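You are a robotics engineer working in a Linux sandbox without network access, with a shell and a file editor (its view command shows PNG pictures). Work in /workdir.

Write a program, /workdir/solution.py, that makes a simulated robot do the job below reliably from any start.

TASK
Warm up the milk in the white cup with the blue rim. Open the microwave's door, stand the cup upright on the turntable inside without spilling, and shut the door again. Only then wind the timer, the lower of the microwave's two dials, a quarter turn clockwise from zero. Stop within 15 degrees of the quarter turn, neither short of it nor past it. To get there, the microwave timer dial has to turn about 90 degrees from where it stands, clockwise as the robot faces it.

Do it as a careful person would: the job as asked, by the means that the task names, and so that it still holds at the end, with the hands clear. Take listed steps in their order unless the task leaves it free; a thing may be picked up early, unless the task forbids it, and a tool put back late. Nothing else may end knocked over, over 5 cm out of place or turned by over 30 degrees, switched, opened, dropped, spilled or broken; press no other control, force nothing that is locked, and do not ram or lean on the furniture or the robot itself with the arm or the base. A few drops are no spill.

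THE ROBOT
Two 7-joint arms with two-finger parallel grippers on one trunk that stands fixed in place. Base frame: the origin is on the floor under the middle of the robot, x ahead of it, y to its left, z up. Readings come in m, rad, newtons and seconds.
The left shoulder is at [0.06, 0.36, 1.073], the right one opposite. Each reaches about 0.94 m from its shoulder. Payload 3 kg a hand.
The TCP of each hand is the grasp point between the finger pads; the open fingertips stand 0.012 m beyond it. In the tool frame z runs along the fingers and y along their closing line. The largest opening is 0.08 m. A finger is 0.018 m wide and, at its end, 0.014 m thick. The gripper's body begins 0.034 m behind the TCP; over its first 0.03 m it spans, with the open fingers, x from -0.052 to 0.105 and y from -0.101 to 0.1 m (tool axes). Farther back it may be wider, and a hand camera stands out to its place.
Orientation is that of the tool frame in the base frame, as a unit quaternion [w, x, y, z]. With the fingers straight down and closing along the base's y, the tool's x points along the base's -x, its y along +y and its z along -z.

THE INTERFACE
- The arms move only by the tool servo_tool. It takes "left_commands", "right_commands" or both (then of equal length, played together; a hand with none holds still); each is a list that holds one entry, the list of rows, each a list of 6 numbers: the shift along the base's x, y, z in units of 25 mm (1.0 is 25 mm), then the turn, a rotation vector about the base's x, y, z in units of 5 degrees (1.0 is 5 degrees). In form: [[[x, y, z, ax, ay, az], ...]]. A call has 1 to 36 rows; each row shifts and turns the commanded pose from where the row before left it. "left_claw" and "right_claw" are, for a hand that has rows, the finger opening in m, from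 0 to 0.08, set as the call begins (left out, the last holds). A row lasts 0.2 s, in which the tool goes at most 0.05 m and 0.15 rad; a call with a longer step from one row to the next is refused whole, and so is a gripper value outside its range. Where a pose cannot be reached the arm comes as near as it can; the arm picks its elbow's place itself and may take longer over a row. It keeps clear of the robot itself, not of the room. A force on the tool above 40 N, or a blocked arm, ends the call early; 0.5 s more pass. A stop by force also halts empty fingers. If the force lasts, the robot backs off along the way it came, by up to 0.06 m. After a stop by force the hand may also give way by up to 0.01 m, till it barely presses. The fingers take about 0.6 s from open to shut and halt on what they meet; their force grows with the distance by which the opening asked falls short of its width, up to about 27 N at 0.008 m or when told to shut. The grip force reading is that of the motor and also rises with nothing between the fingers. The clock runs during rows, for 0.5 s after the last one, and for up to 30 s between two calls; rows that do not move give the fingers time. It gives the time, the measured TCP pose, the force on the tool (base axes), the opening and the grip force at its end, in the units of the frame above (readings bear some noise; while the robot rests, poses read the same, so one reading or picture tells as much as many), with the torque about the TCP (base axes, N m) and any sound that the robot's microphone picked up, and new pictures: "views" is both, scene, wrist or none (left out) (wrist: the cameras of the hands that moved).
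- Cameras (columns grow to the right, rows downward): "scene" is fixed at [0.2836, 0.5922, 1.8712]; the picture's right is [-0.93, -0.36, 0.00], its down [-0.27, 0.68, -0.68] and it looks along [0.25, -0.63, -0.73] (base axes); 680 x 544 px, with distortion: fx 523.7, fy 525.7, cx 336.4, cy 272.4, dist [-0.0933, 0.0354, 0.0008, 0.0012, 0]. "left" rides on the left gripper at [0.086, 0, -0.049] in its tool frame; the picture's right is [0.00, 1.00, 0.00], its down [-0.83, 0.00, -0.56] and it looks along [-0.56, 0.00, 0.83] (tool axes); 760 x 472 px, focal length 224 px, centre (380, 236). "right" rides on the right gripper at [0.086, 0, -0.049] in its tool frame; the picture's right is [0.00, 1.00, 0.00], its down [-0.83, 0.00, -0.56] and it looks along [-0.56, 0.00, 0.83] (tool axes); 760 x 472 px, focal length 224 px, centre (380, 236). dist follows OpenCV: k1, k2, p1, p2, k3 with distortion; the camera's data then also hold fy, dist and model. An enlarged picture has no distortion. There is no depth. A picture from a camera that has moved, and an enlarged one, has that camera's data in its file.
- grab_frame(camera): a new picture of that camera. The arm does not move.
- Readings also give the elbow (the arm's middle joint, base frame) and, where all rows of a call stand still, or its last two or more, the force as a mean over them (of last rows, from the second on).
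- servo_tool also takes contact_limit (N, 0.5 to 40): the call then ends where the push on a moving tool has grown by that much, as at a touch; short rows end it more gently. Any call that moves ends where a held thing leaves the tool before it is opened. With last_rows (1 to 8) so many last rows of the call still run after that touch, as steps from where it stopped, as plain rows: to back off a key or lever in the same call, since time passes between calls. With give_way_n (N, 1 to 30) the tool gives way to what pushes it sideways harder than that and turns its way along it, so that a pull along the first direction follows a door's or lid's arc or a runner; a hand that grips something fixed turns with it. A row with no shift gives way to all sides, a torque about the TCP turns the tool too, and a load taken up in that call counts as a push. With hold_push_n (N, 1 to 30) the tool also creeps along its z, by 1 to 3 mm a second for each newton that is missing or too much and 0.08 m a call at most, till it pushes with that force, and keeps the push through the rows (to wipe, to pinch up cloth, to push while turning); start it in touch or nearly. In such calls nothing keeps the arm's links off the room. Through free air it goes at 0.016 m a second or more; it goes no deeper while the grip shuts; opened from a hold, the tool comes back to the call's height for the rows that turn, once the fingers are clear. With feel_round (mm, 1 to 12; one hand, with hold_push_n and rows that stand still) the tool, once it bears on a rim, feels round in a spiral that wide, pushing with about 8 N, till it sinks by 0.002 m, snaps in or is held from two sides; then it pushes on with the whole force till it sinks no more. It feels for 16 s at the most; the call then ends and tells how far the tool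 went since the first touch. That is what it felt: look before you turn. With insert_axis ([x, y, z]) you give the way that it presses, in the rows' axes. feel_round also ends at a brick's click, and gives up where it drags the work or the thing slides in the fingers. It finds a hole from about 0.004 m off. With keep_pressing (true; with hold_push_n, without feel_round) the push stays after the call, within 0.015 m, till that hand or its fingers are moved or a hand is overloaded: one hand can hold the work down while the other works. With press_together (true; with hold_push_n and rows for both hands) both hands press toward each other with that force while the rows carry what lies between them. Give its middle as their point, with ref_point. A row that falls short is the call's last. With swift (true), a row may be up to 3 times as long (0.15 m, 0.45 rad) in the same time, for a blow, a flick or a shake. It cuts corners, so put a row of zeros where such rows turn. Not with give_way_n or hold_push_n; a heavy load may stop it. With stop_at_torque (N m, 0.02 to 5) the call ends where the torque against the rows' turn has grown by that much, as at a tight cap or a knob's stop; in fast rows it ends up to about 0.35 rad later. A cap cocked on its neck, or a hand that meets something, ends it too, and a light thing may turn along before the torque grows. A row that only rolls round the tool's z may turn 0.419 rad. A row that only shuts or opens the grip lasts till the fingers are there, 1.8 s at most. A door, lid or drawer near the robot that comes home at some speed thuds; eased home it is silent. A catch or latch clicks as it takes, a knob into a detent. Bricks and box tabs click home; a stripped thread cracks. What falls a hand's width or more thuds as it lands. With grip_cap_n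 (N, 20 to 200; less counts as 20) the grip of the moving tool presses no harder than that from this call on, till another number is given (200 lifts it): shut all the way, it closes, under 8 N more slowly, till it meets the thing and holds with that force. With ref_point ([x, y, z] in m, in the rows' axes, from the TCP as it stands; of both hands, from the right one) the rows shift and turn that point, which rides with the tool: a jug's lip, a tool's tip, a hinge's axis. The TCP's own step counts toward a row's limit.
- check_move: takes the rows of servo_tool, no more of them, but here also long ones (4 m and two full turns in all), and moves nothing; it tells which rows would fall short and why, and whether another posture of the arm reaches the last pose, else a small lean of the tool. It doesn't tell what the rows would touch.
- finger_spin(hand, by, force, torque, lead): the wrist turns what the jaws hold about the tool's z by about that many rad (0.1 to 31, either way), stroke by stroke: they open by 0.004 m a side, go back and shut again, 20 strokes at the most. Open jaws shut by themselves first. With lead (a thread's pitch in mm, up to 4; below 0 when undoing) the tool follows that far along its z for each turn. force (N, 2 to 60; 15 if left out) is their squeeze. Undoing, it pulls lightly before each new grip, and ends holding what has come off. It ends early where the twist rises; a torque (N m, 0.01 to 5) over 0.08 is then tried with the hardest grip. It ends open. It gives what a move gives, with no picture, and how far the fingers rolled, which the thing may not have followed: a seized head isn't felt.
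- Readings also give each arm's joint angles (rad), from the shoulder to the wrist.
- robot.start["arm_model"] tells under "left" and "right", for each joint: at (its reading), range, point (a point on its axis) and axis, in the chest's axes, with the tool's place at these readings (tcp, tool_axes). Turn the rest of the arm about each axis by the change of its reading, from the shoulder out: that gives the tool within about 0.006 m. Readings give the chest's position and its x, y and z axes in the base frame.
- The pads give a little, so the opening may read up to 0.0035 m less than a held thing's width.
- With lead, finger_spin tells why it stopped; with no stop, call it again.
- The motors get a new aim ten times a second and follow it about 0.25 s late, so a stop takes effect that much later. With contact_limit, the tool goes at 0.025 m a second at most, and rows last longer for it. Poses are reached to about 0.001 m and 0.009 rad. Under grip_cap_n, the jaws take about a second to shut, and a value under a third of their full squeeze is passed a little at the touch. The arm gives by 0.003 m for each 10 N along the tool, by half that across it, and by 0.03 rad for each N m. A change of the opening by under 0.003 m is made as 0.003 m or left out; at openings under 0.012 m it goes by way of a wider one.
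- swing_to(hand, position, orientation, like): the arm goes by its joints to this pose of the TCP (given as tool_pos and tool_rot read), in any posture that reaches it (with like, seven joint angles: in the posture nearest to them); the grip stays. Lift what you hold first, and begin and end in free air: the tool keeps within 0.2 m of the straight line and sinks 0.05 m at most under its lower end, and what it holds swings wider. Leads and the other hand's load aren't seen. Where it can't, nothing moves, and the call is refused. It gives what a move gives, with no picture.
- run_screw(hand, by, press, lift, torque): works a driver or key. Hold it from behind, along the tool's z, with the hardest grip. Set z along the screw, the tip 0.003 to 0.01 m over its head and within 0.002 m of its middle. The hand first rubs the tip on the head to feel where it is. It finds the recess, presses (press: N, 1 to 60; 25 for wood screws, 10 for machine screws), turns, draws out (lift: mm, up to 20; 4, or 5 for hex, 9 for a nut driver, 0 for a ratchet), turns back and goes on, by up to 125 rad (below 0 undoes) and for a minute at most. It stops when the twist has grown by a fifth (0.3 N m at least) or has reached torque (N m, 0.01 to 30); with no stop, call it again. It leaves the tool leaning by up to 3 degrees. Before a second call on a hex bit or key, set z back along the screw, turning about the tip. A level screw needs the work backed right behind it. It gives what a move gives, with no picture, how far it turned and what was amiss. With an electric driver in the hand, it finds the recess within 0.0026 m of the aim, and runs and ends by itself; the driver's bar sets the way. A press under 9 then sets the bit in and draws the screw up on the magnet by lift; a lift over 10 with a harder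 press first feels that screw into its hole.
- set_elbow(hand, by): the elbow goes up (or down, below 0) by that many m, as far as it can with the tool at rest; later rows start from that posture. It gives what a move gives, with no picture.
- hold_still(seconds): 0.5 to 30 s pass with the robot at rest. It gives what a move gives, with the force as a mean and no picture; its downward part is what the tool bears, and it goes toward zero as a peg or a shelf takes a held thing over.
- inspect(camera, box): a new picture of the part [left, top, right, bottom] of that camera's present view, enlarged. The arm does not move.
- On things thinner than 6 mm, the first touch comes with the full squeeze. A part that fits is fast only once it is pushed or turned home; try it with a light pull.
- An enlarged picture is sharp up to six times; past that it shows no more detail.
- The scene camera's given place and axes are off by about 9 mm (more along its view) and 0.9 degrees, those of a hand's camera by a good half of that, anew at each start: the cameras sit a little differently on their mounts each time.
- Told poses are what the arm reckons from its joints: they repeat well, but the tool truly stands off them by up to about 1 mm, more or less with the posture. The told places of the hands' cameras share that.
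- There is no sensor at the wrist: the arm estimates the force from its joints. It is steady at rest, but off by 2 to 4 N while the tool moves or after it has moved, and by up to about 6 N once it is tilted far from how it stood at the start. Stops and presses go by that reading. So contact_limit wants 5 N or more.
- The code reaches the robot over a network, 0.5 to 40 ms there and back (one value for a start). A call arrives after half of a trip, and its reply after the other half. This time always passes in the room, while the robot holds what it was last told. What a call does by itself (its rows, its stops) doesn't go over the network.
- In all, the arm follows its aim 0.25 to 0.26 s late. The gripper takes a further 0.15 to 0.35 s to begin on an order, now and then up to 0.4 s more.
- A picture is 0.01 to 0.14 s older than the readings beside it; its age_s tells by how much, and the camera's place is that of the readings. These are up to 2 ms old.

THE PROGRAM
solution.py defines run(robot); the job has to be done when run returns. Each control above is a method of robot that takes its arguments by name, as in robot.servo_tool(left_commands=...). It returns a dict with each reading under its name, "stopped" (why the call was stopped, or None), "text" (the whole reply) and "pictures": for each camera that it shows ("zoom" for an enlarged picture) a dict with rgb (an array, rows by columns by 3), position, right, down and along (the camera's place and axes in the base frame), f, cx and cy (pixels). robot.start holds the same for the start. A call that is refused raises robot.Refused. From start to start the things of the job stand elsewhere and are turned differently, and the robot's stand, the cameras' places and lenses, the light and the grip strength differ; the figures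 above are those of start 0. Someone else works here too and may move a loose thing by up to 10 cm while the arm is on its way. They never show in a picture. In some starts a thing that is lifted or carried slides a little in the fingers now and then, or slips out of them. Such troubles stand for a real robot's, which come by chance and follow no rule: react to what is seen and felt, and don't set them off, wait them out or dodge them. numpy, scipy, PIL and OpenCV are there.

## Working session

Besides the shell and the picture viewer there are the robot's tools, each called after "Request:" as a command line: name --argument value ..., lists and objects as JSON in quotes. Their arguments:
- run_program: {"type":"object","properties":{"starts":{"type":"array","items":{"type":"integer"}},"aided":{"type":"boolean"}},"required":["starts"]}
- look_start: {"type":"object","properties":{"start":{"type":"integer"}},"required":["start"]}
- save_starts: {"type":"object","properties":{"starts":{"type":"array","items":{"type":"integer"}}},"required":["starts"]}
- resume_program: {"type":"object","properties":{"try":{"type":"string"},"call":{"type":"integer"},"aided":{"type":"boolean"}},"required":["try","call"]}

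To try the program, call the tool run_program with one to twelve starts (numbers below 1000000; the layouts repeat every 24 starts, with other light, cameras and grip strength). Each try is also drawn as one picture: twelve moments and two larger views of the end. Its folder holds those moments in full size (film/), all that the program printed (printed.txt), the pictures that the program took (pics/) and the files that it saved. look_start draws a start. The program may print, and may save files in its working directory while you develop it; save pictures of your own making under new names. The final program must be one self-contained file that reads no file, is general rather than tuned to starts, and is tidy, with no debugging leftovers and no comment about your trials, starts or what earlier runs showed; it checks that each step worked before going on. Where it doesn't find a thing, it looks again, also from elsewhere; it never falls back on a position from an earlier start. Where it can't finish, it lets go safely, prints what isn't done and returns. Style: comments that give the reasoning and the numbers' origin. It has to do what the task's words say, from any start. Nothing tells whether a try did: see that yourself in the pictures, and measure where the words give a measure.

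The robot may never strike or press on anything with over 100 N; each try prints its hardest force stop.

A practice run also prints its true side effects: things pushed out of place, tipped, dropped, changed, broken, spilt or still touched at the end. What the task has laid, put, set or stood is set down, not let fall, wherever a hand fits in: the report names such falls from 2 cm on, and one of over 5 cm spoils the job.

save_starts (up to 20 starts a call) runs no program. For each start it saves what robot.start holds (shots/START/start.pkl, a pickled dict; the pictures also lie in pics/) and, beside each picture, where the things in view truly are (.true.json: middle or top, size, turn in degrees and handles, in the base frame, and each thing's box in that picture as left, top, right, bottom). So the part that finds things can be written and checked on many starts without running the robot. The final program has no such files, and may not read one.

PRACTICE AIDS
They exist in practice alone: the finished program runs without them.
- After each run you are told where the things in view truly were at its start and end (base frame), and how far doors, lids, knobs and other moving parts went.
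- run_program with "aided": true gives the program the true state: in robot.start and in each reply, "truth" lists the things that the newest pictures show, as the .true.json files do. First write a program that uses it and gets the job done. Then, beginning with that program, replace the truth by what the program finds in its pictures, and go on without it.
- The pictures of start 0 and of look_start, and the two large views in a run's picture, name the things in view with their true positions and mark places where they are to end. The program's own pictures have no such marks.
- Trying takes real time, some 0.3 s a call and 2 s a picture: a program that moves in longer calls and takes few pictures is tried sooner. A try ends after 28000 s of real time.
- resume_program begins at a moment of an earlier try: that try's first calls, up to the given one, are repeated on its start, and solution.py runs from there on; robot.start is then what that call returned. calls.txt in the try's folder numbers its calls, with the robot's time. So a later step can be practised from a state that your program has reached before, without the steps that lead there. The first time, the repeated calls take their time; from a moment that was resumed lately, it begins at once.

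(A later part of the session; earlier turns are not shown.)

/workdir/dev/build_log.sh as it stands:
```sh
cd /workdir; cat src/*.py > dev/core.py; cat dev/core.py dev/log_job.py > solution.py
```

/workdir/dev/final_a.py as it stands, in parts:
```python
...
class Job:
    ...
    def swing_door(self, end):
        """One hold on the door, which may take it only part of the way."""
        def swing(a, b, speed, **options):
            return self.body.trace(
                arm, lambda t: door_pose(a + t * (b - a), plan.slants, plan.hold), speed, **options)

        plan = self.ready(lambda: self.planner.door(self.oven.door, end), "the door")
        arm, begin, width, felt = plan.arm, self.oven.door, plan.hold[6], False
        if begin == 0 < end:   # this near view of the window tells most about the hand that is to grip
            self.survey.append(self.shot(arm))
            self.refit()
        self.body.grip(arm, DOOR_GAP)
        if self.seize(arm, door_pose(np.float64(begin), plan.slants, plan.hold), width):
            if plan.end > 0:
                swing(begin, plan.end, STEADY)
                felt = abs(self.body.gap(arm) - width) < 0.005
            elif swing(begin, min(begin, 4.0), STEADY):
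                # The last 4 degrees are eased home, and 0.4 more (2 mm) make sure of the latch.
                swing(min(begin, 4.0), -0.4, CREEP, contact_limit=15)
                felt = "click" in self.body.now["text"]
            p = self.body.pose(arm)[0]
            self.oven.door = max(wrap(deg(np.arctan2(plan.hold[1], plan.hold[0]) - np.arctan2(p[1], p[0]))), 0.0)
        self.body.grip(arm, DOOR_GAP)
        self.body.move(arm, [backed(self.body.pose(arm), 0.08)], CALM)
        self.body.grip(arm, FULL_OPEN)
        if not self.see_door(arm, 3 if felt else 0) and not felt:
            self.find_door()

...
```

Request:
run_program --starts '[100,101,102,103,104,105,106,107,108,109,110,111]'

```text
start 100: the program ran to its end; ended at 320 s after 177 calls; force stops 0; side effects: none; picture: runs/022_start100/film.png
truly, at the start (base frame, m): microwave door middle [0.706, 0.046, 1.001], turned to 0.0 degrees (shut 0.0, open 100.0); coffee cup middle [0.739, -0.165, 1.16], turned 113.0 degrees; microwave timer dial middle [0.678, -0.184, 0.957], turned to 0.0 degrees (shut 0.0, open 300.0); microwave power dial middle [0.678, -0.184, 1.054], turned to 180.0 degrees (shut 0.0, open 180.0)
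truly, at the end (base frame, m): microwave door middle [0.706, 0.046, 1.001], turned to 0.0 degrees (shut 0.0, open 100.0); coffee cup middle [0.863, 0.025, 0.942], turned -124.0 degrees; microwave timer dial middle [0.678, -0.184, 0.957], turned to 87.9 degrees (shut 0.0, open 300.0)
truly, parts that move: microwave door turns from 0 (shut) to 100 (open) degrees: 0 at the start, 0 to 99.1 on the way, 0 at the end; microwave timer dial turns from 0 (shut) to 300 (open) degrees: 0 at the start, 0 to 91.7 on the way, 87.9 at the end; microwave power dial turns from 0 (shut) to 180 (open) degrees: 180 at the start, 180 to 180 on the way, 180 at the end; nutmeg drawer slides from 0 (shut) to 117 (open) mm: 0 at the start, 0 to 0 on the way, 0 at the end; caraway drawer slides from 0 (shut) to 117 (open) mm: 0 at the start, 0 to 0 on the way, 0 at the end; cloves drawer slides from 0 (shut) to 117 (open) mm: 0 at the start, 0 to 0 on the way, 0 at the end; microwave turntable turns from 0 (shut) to 90 (open) degrees: 0 at the start, 0 to 964.3 on the way, 964.3 at the end; pepper drawer slides from 0 (shut) to 117 (open) mm: 0 at the start, 0 to 0 on the way, 0 at the end
The milk is in the microwave, the door is shut and the timer is wound.

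start 101: the program ran to its end; ended at 251 s after 137 calls; force stops 0; side effects: none; picture: runs/022_start101/film.png
truly, at the start (base frame, m): microwave door middle [0.706, 0.146, 1.001], turned to 0.0 degrees (shut 0.0, open 100.0); coffee cup middle [0.805, 0.075, 1.16], turned -62.0 degrees; microwave timer dial middle [0.678, -0.084, 0.957], turned to 0.0 degrees (shut 0.0, open 300.0); microwave power dial middle [0.678, -0.084, 1.054], turned to 180.0 degrees (shut 0.0, open 180.0)
truly, at the end (base frame, m): microwave door middle [0.706, 0.146, 1.001], turned to 0.0 degrees (shut 0.0, open 100.0); coffee cup middle [0.869, 0.152, 0.942], turned 106.0 degrees; microwave timer dial middle [0.678, -0.084, 0.957], turned to 90.5 degrees (shut 0.0, open 300.0)
truly, parts that move: microwave door turns from 0 (shut) to 100 (open) degrees: 0 at the start, 0 to 98.9 on the way, 0 at the end; microwave timer dial turns from 0 (shut) to 300 (open) degrees: 0 at the start, 0 to 93.9 on the way, 90.5 at the end; microwave power dial turns from 0 (shut) to 180 (open) degrees: 180 at the start, 180 to 180 on the way, 180 at the end; lovage drawer slides from 0 (shut) to 117 (open) mm: 0 at the start, 0 to 0 on the way, 0 at the end; anise drawer slides from 0 (shut) to 117 (open) mm: 0 at the start, 0 to 0 on the way, 0 at the end; soda maker head slides from 0 (shut) to 36 (open) mm: 0.6 at the start, 0.6 to 0.6 on the way, 0.6 at the end; nutmeg drawer slides from 0 (shut) to 117 (open) mm: 0 at the start, 0 to 0 on the way, 0 at the end; caraway drawer slides from 0 (shut) to 117 (open) mm: 0 at the start, 0 to 0 on the way, 0 at the end
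The milk is in the microwave, the door is shut and the timer is wound.

start 102: the program ran to its end; ended at 246 s after 135 calls; force stops 0; side effects: none; picture: runs/022_start102/film.png
truly, at the start (base frame, m): microwave door middle [0.806, -0.254, 1.001], turned to 0.0 degrees (shut 0.0, open 100.0); coffee cup middle [0.946, -0.299, 1.16], turned -1.0 degrees; microwave timer dial middle [0.778, -0.484, 0.957], turned to 0.0 degrees (shut 0.0, open 300.0)
truly, at the end (base frame, m): microwave door middle [0.806, -0.254, 1.001], turned to -0.0 degrees (shut 0.0, open 100.0); coffee cup middle [0.962, -0.255, 0.942], turned 144.0 degrees; microwave timer dial middle [0.778, -0.484, 0.957], turned to 89.8 degrees (shut 0.0, open 300.0)
truly, parts that move: microwave door turns from 0 (shut) to 100 (open) degrees: 0 at the start, 0 to 98.9 on the way, -0 at the end; microwave timer dial turns from 0 (shut) to 300 (open) degrees: 0 at the start, 0 to 93 on the way, 89.8 at the end; microwave power dial turns from 0 (shut) to 180 (open) degrees: 180 at the start, 180 to 180 on the way, 180 at the end; caraway drawer slides from 0 (shut) to 117 (open) mm: 0 at the start, 0 to 0 on the way, 0 at the end; microwave turntable turns from 0 (shut) to 90 (open) degrees: 0 at the start, 0 to 1071.5 on the way, 1071.5 at the end; dresser left drawer slides from 0 (shut) to 328 (open) mm: 0 at the start, 0 to 0 on the way, 0 at the end; pepper drawer slides from 0 (shut) to 117 (open) mm: 0 at the start, 0 to 0 on the way, 0 at the end; cloves drawer slides from 0 (shut) to 117 (open) mm: 0 at the start, 0 to 0 on the way, 0 at the end
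The milk is in the microwave, the door is shut and the timer is wound.

start 103: the program ran to its end; ended at 232 s after 131 calls; force stops 0; side effects: none; picture: runs/022_start103/film.png
truly, at the start (base frame, m): microwave door middle [0.756, 0.196, 1.001], turned to 0.0 degrees (shut 0.0, open 100.0); coffee cup middle [0.914, 0.265, 1.16], turned 17.0 degrees; microwave timer dial middle [0.728, -0.033, 0.957], turned to 0.0 degrees (shut 0.0, open 300.0)
truly, at the end (base frame, m): microwave door middle [0.756, 0.196, 1.001], turned to -0.0 degrees (shut 0.0, open 100.0); coffee cup middle [0.914, 0.178, 0.942], turned 108.0 degrees; microwave timer dial middle [0.728, -0.033, 0.957], turned to 89.5 degrees (shut 0.0, open 300.0)
truly, parts that move: microwave door turns from 0 (shut) to 100 (open) degrees: 0 at the start, 0 to 99.2 on the way, -0 at the end; microwave timer dial turns from 0 (shut) to 300 (open) degrees: 0 at the start, 0 to 92.9 on the way, 89.5 at the end; soda maker gas button slides from 0 (shut) to 4 (open) mm: -0 at the start, -0 to -0 on the way, -0 at the end; soda maker head slides from 0 (shut) to 36 (open) mm: 0.6 at the start, 0.6 to 0.6 on the way, 0.6 at the end; microwave power dial turns from 0 (shut) to 180 (open) degrees: 180 at the start, 180 to 180 on the way, 180 at the end; paprika drawer slides from 0 (shut) to 117 (open) mm: 0 at the start, 0 to 0 on the way, 0 at the end; nutmeg drawer slides from 0 (shut) to 117 (open) mm: 0 at the start, 0 to 0 on the way, 0 at the end; ginger drawer slides from 0 (shut) to 117 (open) mm: 0 at the start, 0 to 0 on the way, 0 at the end
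The milk is in the microwave, the door is shut and the timer is wound.

start 104: the program ran to its end; ended at 248 s after 131 calls; force stops 0; side effects: none; picture: runs/022_start104/film.png
truly, at the start (base frame, m): microwave door middle [0.706, 0.146, 1.001], turned to 0.0 degrees (shut 0.0, open 100.0); coffee cup middle [0.856, 0.101, 1.16], turned 1.0 degrees; microwave timer dial middle [0.678, -0.084, 0.957], turned to 0.0 degrees (shut 0.0, open 300.0)
truly, at the end (base frame, m): microwave door middle [0.706, 0.146, 1.001], turned to -0.0 degrees (shut 0.0, open 100.0); coffee cup middle [0.859, 0.148, 0.942], turned 142.0 degrees; microwave timer dial middle [0.678, -0.084, 0.957], turned to 88.9 degrees (shut 0.0, open 300.0)
truly, parts that move: microwave door turns from 0 (shut) to 100 (open) degrees: 0 at the start, 0 to 99.2 on the way, -0 at the end; microwave timer dial turns from 0 (shut) to 300 (open) degrees: 0 at the start, 0 to 92.6 on the way, 88.9 at the end; soda maker gas button slides from 0 (shut) to 4 (open) mm: -0 at the start, -0 to -0 on the way, -0 at the end; soda maker head slides from 0 (shut) to 36 (open) mm: 0.6 at the start, 0.6 to 0.6 on the way, 0.6 at the end; microwave power dial turns from 0 (shut) to 180 (open) degrees: 180 at the start, 180 to 180 on the way, 180 at the end; nutmeg drawer slides from 0 (shut) to 117 (open) mm: 0 at the start, 0 to 0 on the way, 0 at the end; paprika drawer slides from 0 (shut) to 117 (open) mm: 0 at the start, 0 to 0 on the way, 0 at the end; caraway drawer slides from 0 (shut) to 117 (open) mm: 0 at the start, 0 to 0 on the way, 0 at the end
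The milk is in the microwave, the door is shut and the timer is wound.

start 105: the program ran to its end; ended at 264 s after 139 calls; force stops 0; side effects: none; picture: runs/022_start105/film.png
truly, at the start (base frame, m): microwave door middle [0.706, -0.054, 1.001], turned to 0.0 degrees (shut 0.0, open 100.0); coffee cup middle [0.869, -0.294, 1.16], turned 79.0 degrees; microwave timer dial middle [0.678, -0.284, 0.957], turned to 0.0 degrees (shut 0.0, open 300.0)
truly, at the end (base frame, m): microwave door middle [0.706, -0.054, 1.001], turned to -0.0 degrees (shut 0.0, open 100.0); coffee cup middle [0.884, -0.07, 0.942], turned -149.0 degrees; microwave timer dial middle [0.678, -0.284, 0.957], turned to 88.3 degrees (shut 0.0, open 300.0)
truly, parts that move: microwave door turns from 0 (shut) to 100 (open) degrees: 0 at the start, 0 to 99.3 on the way, -0 at the end; microwave timer dial turns from 0 (shut) to 300 (open) degrees: 0 at the start, 0 to 91.9 on the way, 88.3 at the end; microwave power dial turns from 0 (shut) to 180 (open) degrees: 180 at the start, 180 to 180 on the way, 180 at the end; nutmeg drawer slides from 0 (shut) to 117 (open) mm: 0 at the start, 0 to 0 on the way, 0 at the end; cloves drawer slides from 0 (shut) to 117 (open) mm: 0 at the start, 0 to 0 on the way, 0 at the end; microwave turntable turns from 0 (shut) to 90 (open) degrees: 0 at the start, 0 to 895.3 on the way, 895.3 at the end; pepper drawer slides from 0 (shut) to 117 (open) mm: 0 at the start, 0 to 0 on the way, 0 at the end; fennel drawer slides from 0 (shut) to 117 (open) mm: 0 at the start, 0 to 0 on the way, 0 at the end
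The milk is in the microwave, the door is shut and the timer is wound.

start 106: the program ran to its end; ended at 295 s after 171 calls; force stops 0; side effects: none; picture: runs/022_start106/film.png
truly, at the start (base frame, m): microwave door middle [0.706, -0.054, 1.001], turned to 0.0 degrees (shut 0.0, open 100.0); coffee cup middle [0.854, -0.164, 1.16], turned 147.0 degrees; microwave timer dial middle [0.678, -0.284, 0.957], turned to 0.0 degrees (shut 0.0, open 300.0); microwave power dial middle [0.678, -0.284, 1.054], turned to 180.0 degrees (shut 0.0, open 180.0)
truly, at the end (base frame, m): microwave door middle [0.706, -0.054, 1.001], turned to -0.0 degrees (shut 0.0, open 100.0); coffee cup middle [0.888, -0.068, 0.942], turned -109.0 degrees; microwave timer dial middle [0.678, -0.284, 0.957], turned to 88.8 degrees (shut 0.0, open 300.0)
truly, parts that move: microwave door turns from 0 (shut) to 100 (open) degrees: 0 at the start, 0 to 99.5 on the way, -0 at the end; microwave timer dial turns from 0 (shut) to 300 (open) degrees: 0 at the start, 0 to 92.8 on the way, 88.8 at the end; microwave power dial turns from 0 (shut) to 180 (open) degrees: 180 at the start, 180 to 180 on the way, 180 at the end; nutmeg drawer slides from 0 (shut) to 117 (open) mm: 0 at the start, 0 to 0 on the way, 0 at the end; microwave turntable turns from 0 (shut) to 90 (open) degrees: 0 at the start, 0 to 930 on the way, 930 at the end; cloves drawer slides from 0 (shut) to 117 (open) mm: 0 at the start, 0 to 0 on the way, 0 at the end; pepper drawer slides from 0 (shut) to 117 (open) mm: 0 at the start, 0 to 0 on the way, 0 at the end; fennel drawer slides from 0 (shut) to 117 (open) mm: 0 at the start, 0 to 0 on the way, 0 at the end
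The milk is in the microwave, the door is shut and the timer is wound.

start 107: the program ran to its end; ended at 253 s after 136 calls; force stops 1, the hardest at 40 N; side effects: none; picture: runs/022_start107/film.png
truly, at the start (base frame, m): microwave door middle [0.806, 0.346, 1.001], turned to 0.0 degrees (shut 0.0, open 100.0); coffee cup middle [0.862, 0.362, 1.16], turned 75.0 degrees; microwave plate top [0.972, 0.337, 0.912], turned -90.0 degrees; microwave timer dial middle [0.778, 0.116, 0.957], turned to 0.0 degrees (shut 0.0, open 300.0)
truly, at the end (base frame, m): microwave door middle [0.806, 0.346, 1.001], turned to -0.0 degrees (shut 0.0, open 100.0); coffee cup middle [0.96, 0.347, 0.942], turned 140.0 degrees; microwave timer dial middle [0.778, 0.116, 0.957], turned to 90.2 degrees (shut 0.0, open 300.0)
truly, parts that move: microwave door turns from 0 (shut) to 100 (open) degrees: 0 at the start, 0 to 100 on the way, -0 at the end; microwave timer dial turns from 0 (shut) to 300 (open) degrees: 0 at the start, 0 to 93.6 on the way, 90.2 at the end; soda maker gas button slides from 0 (shut) to 4 (open) mm: -0 at the start, -0 to -0 on the way, -0 at the end; soda maker head slides from 0 (shut) to 36 (open) mm: 0.6 at the start, 0.6 to 0.6 on the way, 0.6 at the end; microwave power dial turns from 0 (shut) to 180 (open) degrees: 180 at the start, 180 to 180 on the way, 180 at the end; nutmeg drawer slides from 0 (shut) to 117 (open) mm: 0 at the start, 0 to 0 on the way, 0 at the end; paprika drawer slides from 0 (shut) to 117 (open) mm: 0 at the start, 0 to 0 on the way, 0 at the end; caraway drawer slides from 0 (shut) to 117 (open) mm: 0 at the start, 0 to 0 on the way, 0 at the end
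The milk is in the microwave, the door is shut and the timer is wound.

start 108: the program ran to its end; ended at 328 s after 195 calls; force stops 0; side effects: none; picture: runs/022_start108/film.png
truly, at the start (base frame, m): microwave door middle [0.706, 0.046, 1.001], turned to 0.0 degrees (shut 0.0, open 100.0); coffee cup middle [0.764, 0.04, 1.16], turned 142.0 degrees; microwave timer dial middle [0.678, -0.184, 0.957], turned to 0.0 degrees (shut 0.0, open 300.0); microwave power dial middle [0.678, -0.184, 1.054], turned to 180.0 degrees (shut 0.0, open 180.0)
truly, at the end (base frame, m): microwave door middle [0.706, 0.046, 1.001], turned to 0.0 degrees (shut 0.0, open 100.0); coffee cup middle [0.863, 0.028, 0.942], turned -156.0 degrees; microwave timer dial middle [0.678, -0.184, 0.957], turned to 88.2 degrees (shut 0.0, open 300.0)
truly, parts that move: microwave door turns from 0 (shut) to 100 (open) degrees: 0 at the start, 0 to 99.9 on the way, 0 at the end; microwave timer dial turns from 0 (shut) to 300 (open) degrees: 0 at the start, 0 to 92.2 on the way, 88.2 at the end; microwave power dial turns from 0 (shut) to 180 (open) degrees: 180 at the start, 180 to 180 on the way, 180 at the end; caraway drawer slides from 0 (shut) to 117 (open) mm: 0 at the start, 0 to 0 on the way, 0 at the end; nutmeg drawer slides from 0 (shut) to 117 (open) mm: 0 at the start, 0 to 0 on the way, 0 at the end; ginger drawer slides from 0 (shut) to 117 (open) mm: 0 at the start, 0 to 0 on the way, 0 at the end; paprika drawer slides from 0 (shut) to 117 (open) mm: 0 at the start, 0 to 0 on the way, 0 at the end; cloves drawer slides from 0 (shut) to 117 (open) mm: 0 at the start, 0 to 0 on the way, 0 at the end
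The milk is in the microwave, the door is shut and the timer is wound.

start 109: the program ran to its end; ended at 305 s after 175 calls; force stops 0; side effects: none; picture: runs/022_start109/film.png
truly, at the start (base frame, m): microwave door middle [0.706, -0.004, 1.001], turned to 0.0 degrees (shut 0.0, open 100.0); coffee cup middle [0.761, 0.064, 1.16], turned 133.0 degrees; microwave timer dial middle [0.678, -0.234, 0.957], turned to 0.0 degrees (shut 0.0, open 300.0); microwave power dial middle [0.678, -0.234, 1.054], turned to 180.0 degrees (shut 0.0, open 180.0)
truly, at the end (base frame, m): microwave door middle [0.706, -0.004, 1.001], turned to -0.0 degrees (shut 0.0, open 100.0); coffee cup middle [0.857, -0.011, 0.942], turned -175.0 degrees; microwave plate top [0.872, -0.013, 0.912], turned 44.0 degrees; microwave timer dial middle [0.678, -0.234, 0.957], turned to 89.6 degrees (shut 0.0, open 300.0)
truly, parts that move: microwave door turns from 0 (shut) to 100 (open) degrees: 0 at the start, 0 to 99.6 on the way, -0 at the end; microwave timer dial turns from 0 (shut) to 300 (open) degrees: 0 at the start, 0 to 93.2 on the way, 89.6 at the end; microwave power dial turns from 0 (shut) to 180 (open) degrees: 180 at the start, 180 to 180 on the way, 180 at the end; caraway drawer slides from 0 (shut) to 117 (open) mm: 0 at the start, 0 to 0 on the way, 0 at the end; nutmeg drawer slides from 0 (shut) to 117 (open) mm: 0 at the start, 0 to 0 on the way, 0 at the end; microwave turntable turns from 0 (shut) to 90 (open) degrees: 0 at the start, 0 to 973.9 on the way, 973.9 at the end; ginger drawer slides from 0 (shut) to 117 (open) mm: 0 at the start, 0 to 0 on the way, 0 at the end; paprika drawer slides from 0 (shut) to 117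 (open) mm: 0 at the start, 0 to 0 on the way, 0 at the end
The milk is in the microwave, the door is shut and the timer is wound.

start 110: the program ran to its end; ended at 244 s after 132 calls; force stops 0; side effects: none; picture: runs/022_start110/film.png
truly, at the start (base frame, m): microwave door middle [0.706, 0.046, 1.001], turned to 0.0 degrees (shut 0.0, open 100.0); coffee cup middle [0.763, 0.02, 1.16], turned -60.0 degrees; microwave timer dial middle [0.678, -0.184, 0.957], turned to 0.0 degrees (shut 0.0, open 300.0)
truly, at the end (base frame, m): microwave door middle [0.706, 0.046, 1.001], turned to -0.0 degrees (shut 0.0, open 100.0); coffee cup middle [0.881, 0.051, 0.942], turned 51.0 degrees; microwave timer dial middle [0.678, -0.184, 0.957], turned to 88.8 degrees (shut 0.0, open 300.0)
truly, parts that move: microwave door turns from 0 (shut) to 100 (open) degrees: 0 at the start, 0 to 99.2 on the way, -0 at the end; microwave timer dial turns from 0 (shut) to 300 (open) degrees: 0 at the start, 0 to 92.2 on the way, 88.8 at the end; microwave power dial turns from 0 (shut) to 180 (open) degrees: 180 at the start, 180 to 180 on the way, 180 at the end; caraway drawer slides from 0 (shut) to 117 (open) mm: 0 at the start, 0 to 0 on the way, 0 at the end; pepper drawer slides from 0 (shut) to 117 (open) mm: 0 at the start, 0 to 0 on the way, 0 at the end; ginger drawer slides from 0 (shut) to 117 (open) mm: 0 at the start, 0 to 0 on the way, 0 at the end; nutmeg drawer slides from 0 (shut) to 117 (open) mm: 0 at the start, 0 to 0 on the way, 0 at the end; microwave turntable turns from 0 (shut) to 90 (open) degrees: 0 at the start, 0 to 891.4 on the way, 891.4 at the end
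The milk is in the microwave, the door is shut and the timer is wound.

start 111: the program ran to its end; ended at 344 s after 189 calls; force stops 0; side effects: none; picture: runs/022_start111/film.png
truly, at the start (base frame, m): microwave door middle [0.679, 0.249, 1.001], turned to 0.0 degrees (shut 0.0, open 100.0); coffee cup middle [0.803, 0.353, 1.16], turned 149.0 degrees; microwave timer dial middle [0.822, 0.067, 0.957], turned to 0.0 degrees (shut 0.0, open 300.0); fennel drawer middle [0.737, 0.512, 1.34], slid to 0.0 (shut 0.0, open 0.117); dinner plate middle [0.797, 0.472, 1.437], turned -136.0 degrees
truly, at the end (base frame, m): microwave door middle [0.679, 0.249, 1.001], turned to 0.0 degrees (shut 0.0, open 100.0); microwave timer dial middle [0.822, 0.067, 0.957], turned to 88.9 degrees (shut 0.0, open 300.0); hand brush middle [0.353, 0.862, 0.924], turned -135.0 degrees; poker middle [0.287, 0.947, 0.893], turned -132.0 degrees
truly, parts that move: microwave door turns from 0 (shut) to 100 (open) degrees: 0 at the start, 0 to 99 on the way, 0 at the end; microwave timer dial turns from 0 (shut) to 300 (open) degrees: 0 at the start, 0 to 92.9 on the way, 88.9 at the end; fennel drawer slides from 0 (shut) to 117 (open) mm: 0 at the start, 0 to 0 on the way, 0 at the end; pepper drawer slides from 0 (shut) to 117 (open) mm: 0 at the start, 0 to 0 on the way, 0 at the end; caraway drawer slides from 0 (shut) to 117 (open) mm: 0 at the start, 0 to 0 on the way, 0 at the end; ginger drawer slides from 0 (shut) to 117 (open) mm: 0 at the start, 0 to 0 on the way, 0 at the end; nutmeg drawer slides from 0 (shut) to 117 (open) mm: 0 at the start, 0 to 0 on the way, 0 at the end; microwave power dial turns from 0 (shut) to 180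 (open) degrees: 180 at the start, 180 to 180 on the way, 180 at the end
The milk is in the microwave, the door is shut and the timer is wound.
```

```bash
cd /workdir; ls runs/022_start107 runs/022_start107/film | tr '\n' ' '; echo; cut -c1-220 runs/022_start107/calls.txt | head -60; ls runs/022_start111/pics | grep png | tail -14 | tr '\n' ' '
```

```text
runs/022_start107: calls.txt film film.png pics printed.txt solution.py  runs/022_start107/film: 00_0s.png 01_17s.png 02_34s.png 03_53s.png 04_76s.png 05_94s.png 06_106s.png 07_128s.png 08_156s.png 09_189s.png 10_225s.png 11_253s.png 
1 0.1 s grab_frame
2 0.1 s grab_frame
3 1.3 s inspect
4 1.4 s inspect
5 3.4 s swing_to
6 5.2 s swing_to
7 6.8 s swing_to
8 8.2 s swing_to
9 9.6 s swing_to
10 10.9 s swing_to
11 10.9 s inspect
12 12.7 s swing_to
13 14.4 s swing_to
14 14.4 s inspect
15 17.2 s swing_to
16 18.8 s swing_to
17 20.5 s swing_to
18 22.6 s swing_to
19 24.1 s swing_to
20 25.8 s swing_to
21 28.3 s swing_to
22 28.3 s inspect
23 31.0 s swing_to
24 32.5 s swing_to
25 33.9 s swing_to
26 34.0 s inspect
27 37.2 s swing_to
28 39.0 s swing_to
29 41.4 s swing_to
30 43.0 s swing_to
31 46.3 s swing_to
32 48.0 s swing_to
33 49.6 s swing_to
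34 51.2 s swing_to
35 52.8 s swing_to
36 53.7 s set_elbow
37 53.8 s grab_frame
38 56.6 s servo_tool
39 62.3 s servo_tool
40 64.4 s servo_tool
41 68.9 s servo_tool
42 73.2 s servo_tool
43 76.2 s servo_tool
44 78.4 s servo_tool
45 80.6 s servo_tool
46 80.6 s grab_frame
47 83.0 s swing_to
48 84.4 s swing_to
49 85.8 s swing_to
50 87.9 s swing_to
51 88.8 s set_elbow
52 89.6 s set_elbow
53 90.4 s set_elbow
54 90.4 s inspect
55 90.7 s inspect
56 92.8 s swing_to
57 94.5 s swing_to
58 94.5 s inspect
59 94.8 s inspect
60 100.2 s swing_to
135_left.png 138_left.png 140_left.png 142_left.png 145_left.png 147_left.png 149_left.png 154_zoom.png 155_zoom.png 171_left.png 189_right.png 203_zoom.png 211_zoom.png 219_zoom.png 
```

View /workdir/runs/022_start111/film.png

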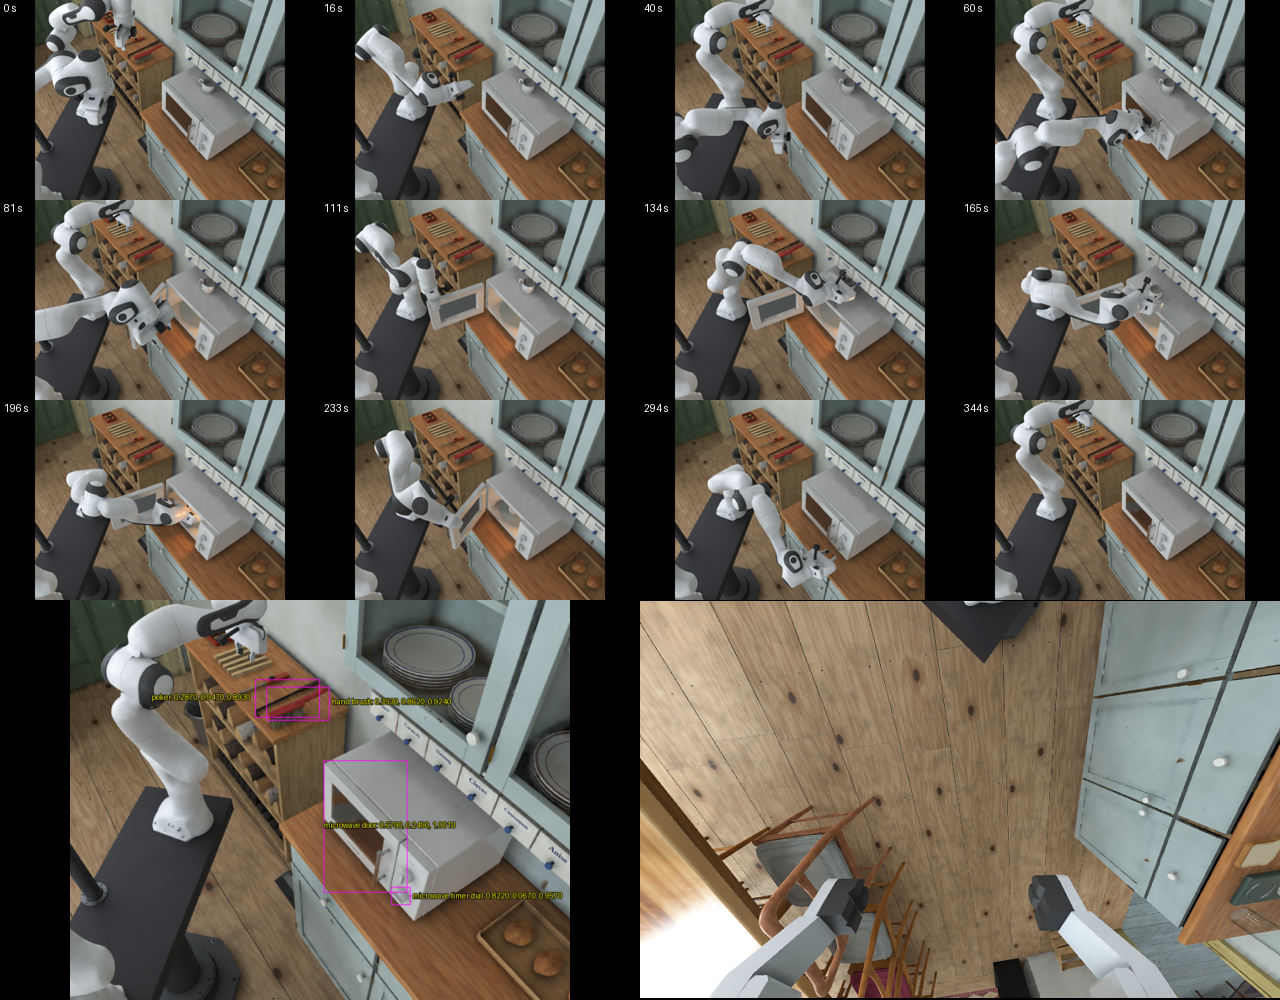

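```bash
cd /workdir && python - <<'E'
from PIL import Image
fs=['154_zoom','171_left','189_right','219_zoom']
ims=[Image.open(f'runs/022_start111/pics/{f}.png').convert('RGB').resize((570,354)) for f in fs]
m=Image.new('RGB',(1140,708))
for i,im in enumerate(ims): m.paste(im,(570*(i%2),354*(i//2)))
m.save('dev/m1.png')
E
sed -n '60,140p' runs/022_start107/calls.txt | awk '{printf "%s:%s:%s ",$1,$2,substr($4,1,5)}'; sh dev/build_log.sh
```

```text
60:100.2:swing 61:101.8:swing 62:104.2:swing 63:105.9:servo 64:105.9:inspe 65:107.9:servo 66:107.9:inspe 67:109.3:servo 68:109.3:inspe 69:111.3:servo 70:111.3:inspe 71:113.5:servo 72:113.6:grab_ 73:114.6:servo 74:114.7:grab_ 75:115.7:servo 76:115.7:grab_ 77:121.0:servo 78:121.0:grab_ 79:127.9:servo 80:127.9:grab_ 81:130.8:servo 82:130.8:grab_ 83:133.0:servo 84:133.0:grab_ 85:137.5:servo 86:139.6:servo 87:141.3:servo 88:141.3:inspe 89:141.5:inspe 90:143.7:servo 91:146.6:servo 92:151.1:servo 93:154.1:swing 94:156.4:swing 95:158.1:swing 96:159.8:swing 97:162.7:servo 98:168.4:servo 99:170.5:servo 100:178.0:servo 101:180.3:servo 102:182.4:servo 103:184.6:servo 104:186.7:servo 105:186.7:grab_ 106:188.7:swing 107:190.5:swing 108:192.1:swing 109:195.2:swing 110:197.6:swing 111:199.6:swing 112:201.6:swing 113:202.8:swing 114:204.1:swing 115:207.0:servo 116:207.0:inspe 117:208.1:servo 118:213.2:servo 119:215.5:servo 120:220.6:servo 121:223.2:servo 122:225.1:servo 123:225.1:inspe 124:227.9:servo 125:233.0:servo 126:234.1:servo 127:234.8:servo 128:239.9:servo 129:242.0:servo 130:244.2:servo 131:244.2:inspe 132:246.3:swing 133:247.6:swing 134:248.9:swing 135:251.3:swing 136:253.1:swing 
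```

View /workdir/dev/m1.png

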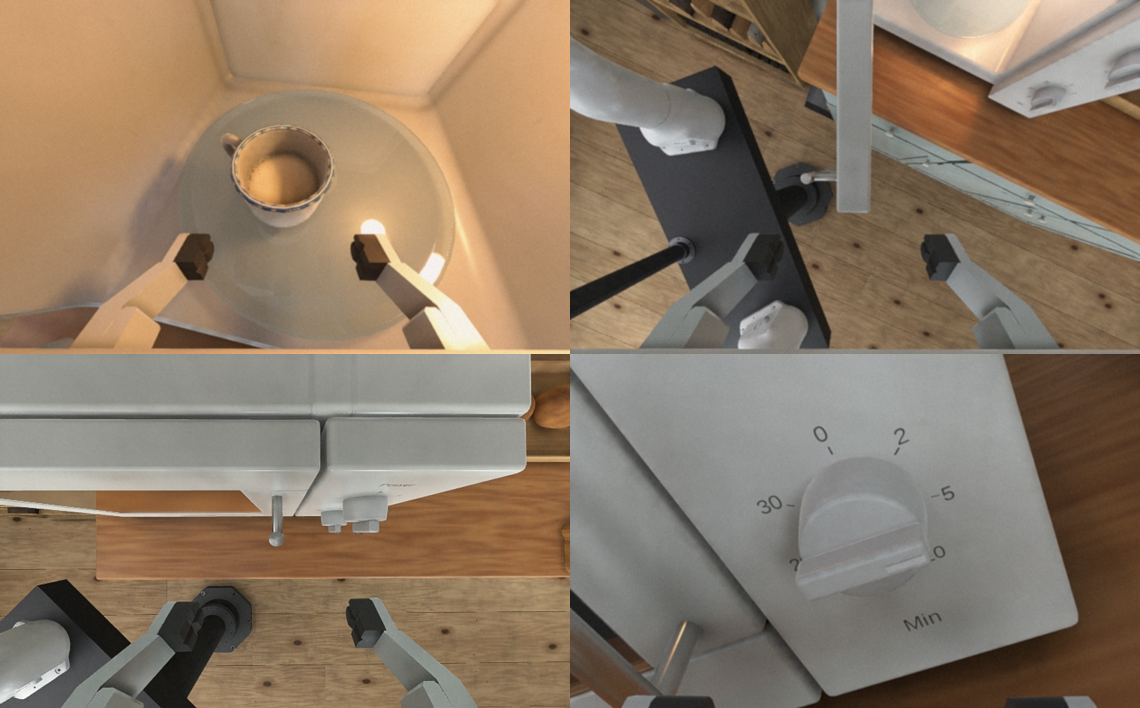

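Request:
run_program --starts '[107]' --aided true

```text
start 107: the program ran to its end; ended at 294 s after 173 calls; force stops 1, the hardest at 40 N; side effects: none; picture: runs/023_start107/film.png
truly, at the start (base frame, m): microwave door middle [0.806, 0.346, 1.001], turned to 0.0 degrees (shut 0.0, open 100.0); coffee cup middle [0.862, 0.362, 1.16], turned 75.0 degrees; microwave plate top [0.972, 0.337, 0.912], turned -90.0 degrees; microwave timer dial middle [0.778, 0.116, 0.957], turned to 0.0 degrees (shut 0.0, open 300.0)
truly, at the end (base frame, m): microwave door middle [0.806, 0.346, 1.001], turned to -0.0 degrees (shut 0.0, open 100.0); coffee cup middle [0.973, 0.321, 0.942], turned -86.0 degrees; microwave timer dial middle [0.778, 0.116, 0.957], turned to 88.9 degrees (shut 0.0, open 300.0)
truly, parts that move: microwave door turns from 0 (shut) to 100 (open) degrees: 0 at the start, 0 to 100 on the way, -0 at the end; microwave timer dial turns from 0 (shut) to 300 (open) degrees: 0 at the start, 0 to 93.5 on the way, 88.9 at the end; soda maker gas button slides from 0 (shut) to 4 (open) mm: -0 at the start, -0 to -0 on the way, -0 at the end; soda maker head slides from 0 (shut) to 36 (open) mm: 0.6 at the start, 0.6 to 0.6 on the way, 0.6 at the end; microwave power dial turns from 0 (shut) to 180 (open) degrees: 180 at the start, 180 to 180 on the way, 180 at the end; nutmeg drawer slides from 0 (shut) to 117 (open) mm: 0 at the start, 0 to 0 on the way, 0 at the end; paprika drawer slides from 0 (shut) to 117 (open) mm: 0 at the start, 0 to 0 on the way, 0 at the end; caraway drawer slides from 0 (shut) to 117 (open) mm: 0 at the start, 0 to 0 on the way, 0 at the end
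      play 6 t 251.5 right [-0.0183 -0.4038  0.9574] F [-2.7, 1.7, -1.7] T [0.07, -0.12, -0.53] gap 0.0394 38.4 STOP stopped in row 1 (right hand): th
   dial seen 93.0 contrast 7.20 true 92.6
      reach right  t 293.5 [-1.154 -0.349 -0.037  1.998 -0.01   1.7   -0.288] astray 0.005 cpu 0.5
The milk is in the microwave, the door is shut and the timer is wound.
```

```bash
cd /workdir && cp dev/final_a.py solution.py; sed 's/np.float64//g; s/array//g' runs/023_start107/log.txt | grep -v "cup seen\|reach\|view\|   hold" | sed -n '/plan dial/,$p' | cut -c1-230; sed 's/np.float64//g; s/array//g' runs/023_start107/log.txt | grep "refit" | tail -1;  sed 's/np.float64//g; s/array//g' runs/023_start107/log.txt | sed -n '/plan door/,/door now/p' | grep "play" | head -7 | cut -c1-150; grep -h "gap 0.03[789]" runs/01[2-9]_*/log.txt runs/02*/log.txt | grep "play 6" | sed 's/np.float64//g; s/array//g' | awk -F'F \\[' '{split($2,a,"]"); print a[1]}' | tr -d ',' | awk '{printf "%.0f ", sqrt($2*$2+$3*$3)}' | tr ' ' '\n' | sort -n | uniq -c | awk '{printf "%sN:%s ",$2,$1}'
```

```text
plan dial right room 1.40 pitch=0.0 begin=-26.0 cpu 0.2
      play 6 t 243.6 right [-0.0888 -0.4022  0.9568] F [-2.5, 0.0, -1.7] T [-0.02, -0.23, -0.35] gap 0.0562 0.1  
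   dial seen 0.0 contrast 5.43 true 0.0
      play 2 t 244.8 right [-0.0889 -0.4022  0.9571] F [-1.9, 0.9, -0.4] T [0.02, -0.05, -0.39] gap 0.0562 0.1  
      play 23 t 249.9 right [-0.0186 -0.4022  0.957 ] F [-2.8, 1.6, -1.3] T [0.13, -0.14, -0.41] gap 0.0562 0.1  
      play 6 t 250.9 right [-0.0183 -0.4038  0.9574] F [-2.3, 2.1, -1.6] T [0.02, -0.07, -0.62] gap 0.039 37.8 STOP stopped in row 1 (right hand): the force on the tool passed its limit at 40 N (the readings are from after the sto
      play 6 t 251.5 right [-0.0183 -0.4038  0.9574] F [-2.7, 1.7, -1.7] T [0.07, -0.12, -0.53] gap 0.0394 38.4 STOP stopped in row 1 (right hand): the held thing left the tool; the commanded pose is now the measured one 
      play 23 t 256.6 right [-0.0183 -0.4032  0.9574] F [-0.3, -0.5, -1.3] T [0.03, -0.03, -0.6] gap 0.039 37.8  
      play 6 t 258.7 right [-0.0189 -0.402   0.9573] F [-1.6, 0.8, -3.2] T [0.03, -0.24, -0.46] gap 0.0562 0.1  
      play 7 t 260.7 right [-0.0892 -0.4019  0.9574] F [-3.0, 0.6, -1.4] T [0.07, -0.09, -0.45] gap 0.0562 0.1  
   dial seen 48.0 contrast 2.84 true 48.4
      play 11 t 263.6 right [-0.0889 -0.4014  0.9575] F [-1.7, 1.3, -1.7] T [0.17, -0.07, -0.45] gap 0.0562 0.0  
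      play 23 t 268.7 right [-0.0187 -0.4023  0.9566] F [-3.0, 0.8, -1.2] T [0.04, -0.1, -0.39] gap 0.0562 0.0  
      play 6 t 270.8 right [-0.0186 -0.4039  0.9577] F [-4.0, -2.8, -1.4] T [0.0, -0.18, -0.4] gap 0.039 37.5  
      play 22 t 275.7 right [-0.0188 -0.4033  0.9576] F [-4.0, -1.8, -0.7] T [0.06, -0.08, -0.48] gap 0.039 38.3  
      play 6 t 278.2 right [-0.0188 -0.4033  0.9576] F [-2.1, 1.9, -1.4] T [0.06, -0.06, -0.55] gap 0.0562 0.2  
      play 7 t 280.1 right [-0.0888 -0.4019  0.9572] F [-1.8, 1.6, -3.9] T [0.03, -0.27, -0.55] gap 0.0562 0.0  
   dial seen 93.0 contrast 7.20 true 92.6
The milk is in the microwave, the door is shut and the timer is wound.
refit [1.   0.6  0.99 1.   1.   0.94 1.  ] [ 0.7939  0.5196 -0.0008] 0.01 (([ 1.9,  1.6, -0.8,  1.9,  1.6, -0.8,  1.9,  1.6, -0.8]), (0.01))
      play 6 t 58.5 left [-0.0973 -0.3174  1.1223] F [0.7, -0.2, -0.5] T [0.08, -0.29, 0.08] gap 0.046 0.1  
      play 26 t 64.2 left [-0.0371 -0.3173  1.0676] F [-0.1, 0.7, 0.6] T [-0.11, -0.34, 0.03] gap 0.046 0.2  
      play 6 t 66.3 left [-0.0371 -0.3178  1.0676] F [-0.2, -1.3, 1.1] T [0.01, -0.01, 0.16] gap 0.0121 38.0  
      play 20 t 70.9 left [-0.2729 -0.1693  1.0675] F [-6.6, -1.3, -0.7] T [0.06, -0.21, 0.8] gap 0.0125 37.9  
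      play 19 t 75.2 left [-0.3076  0.0876  1.0681] F [0.6, 3.2, 1.7] T [0.09, 0.12, 0.94] gap 0.0144 37.9  
      play 6 t 77.3 left [-0.3074  0.0862  1.068 ] F [0.7, 1.0, 1.9] T [0.13, 0.05, -0.04] gap 0.0464 0.0  
      play 8 t 79.4 left [-0.283   0.14    1.1216] F [1.5, 1.5, 0.9] T [-0.09, 0.13, -0.01] gap 0.0464 0.0  
1N:10 2N:29 3N:30 4N:17 5N:4 6N:4 7N:2 8N:2 9N:1 
```

```bash
cd /workdir && md5sum solution.py
```

```text
e3d181a0d3537cd265610fb3c506581c  solution.py
```

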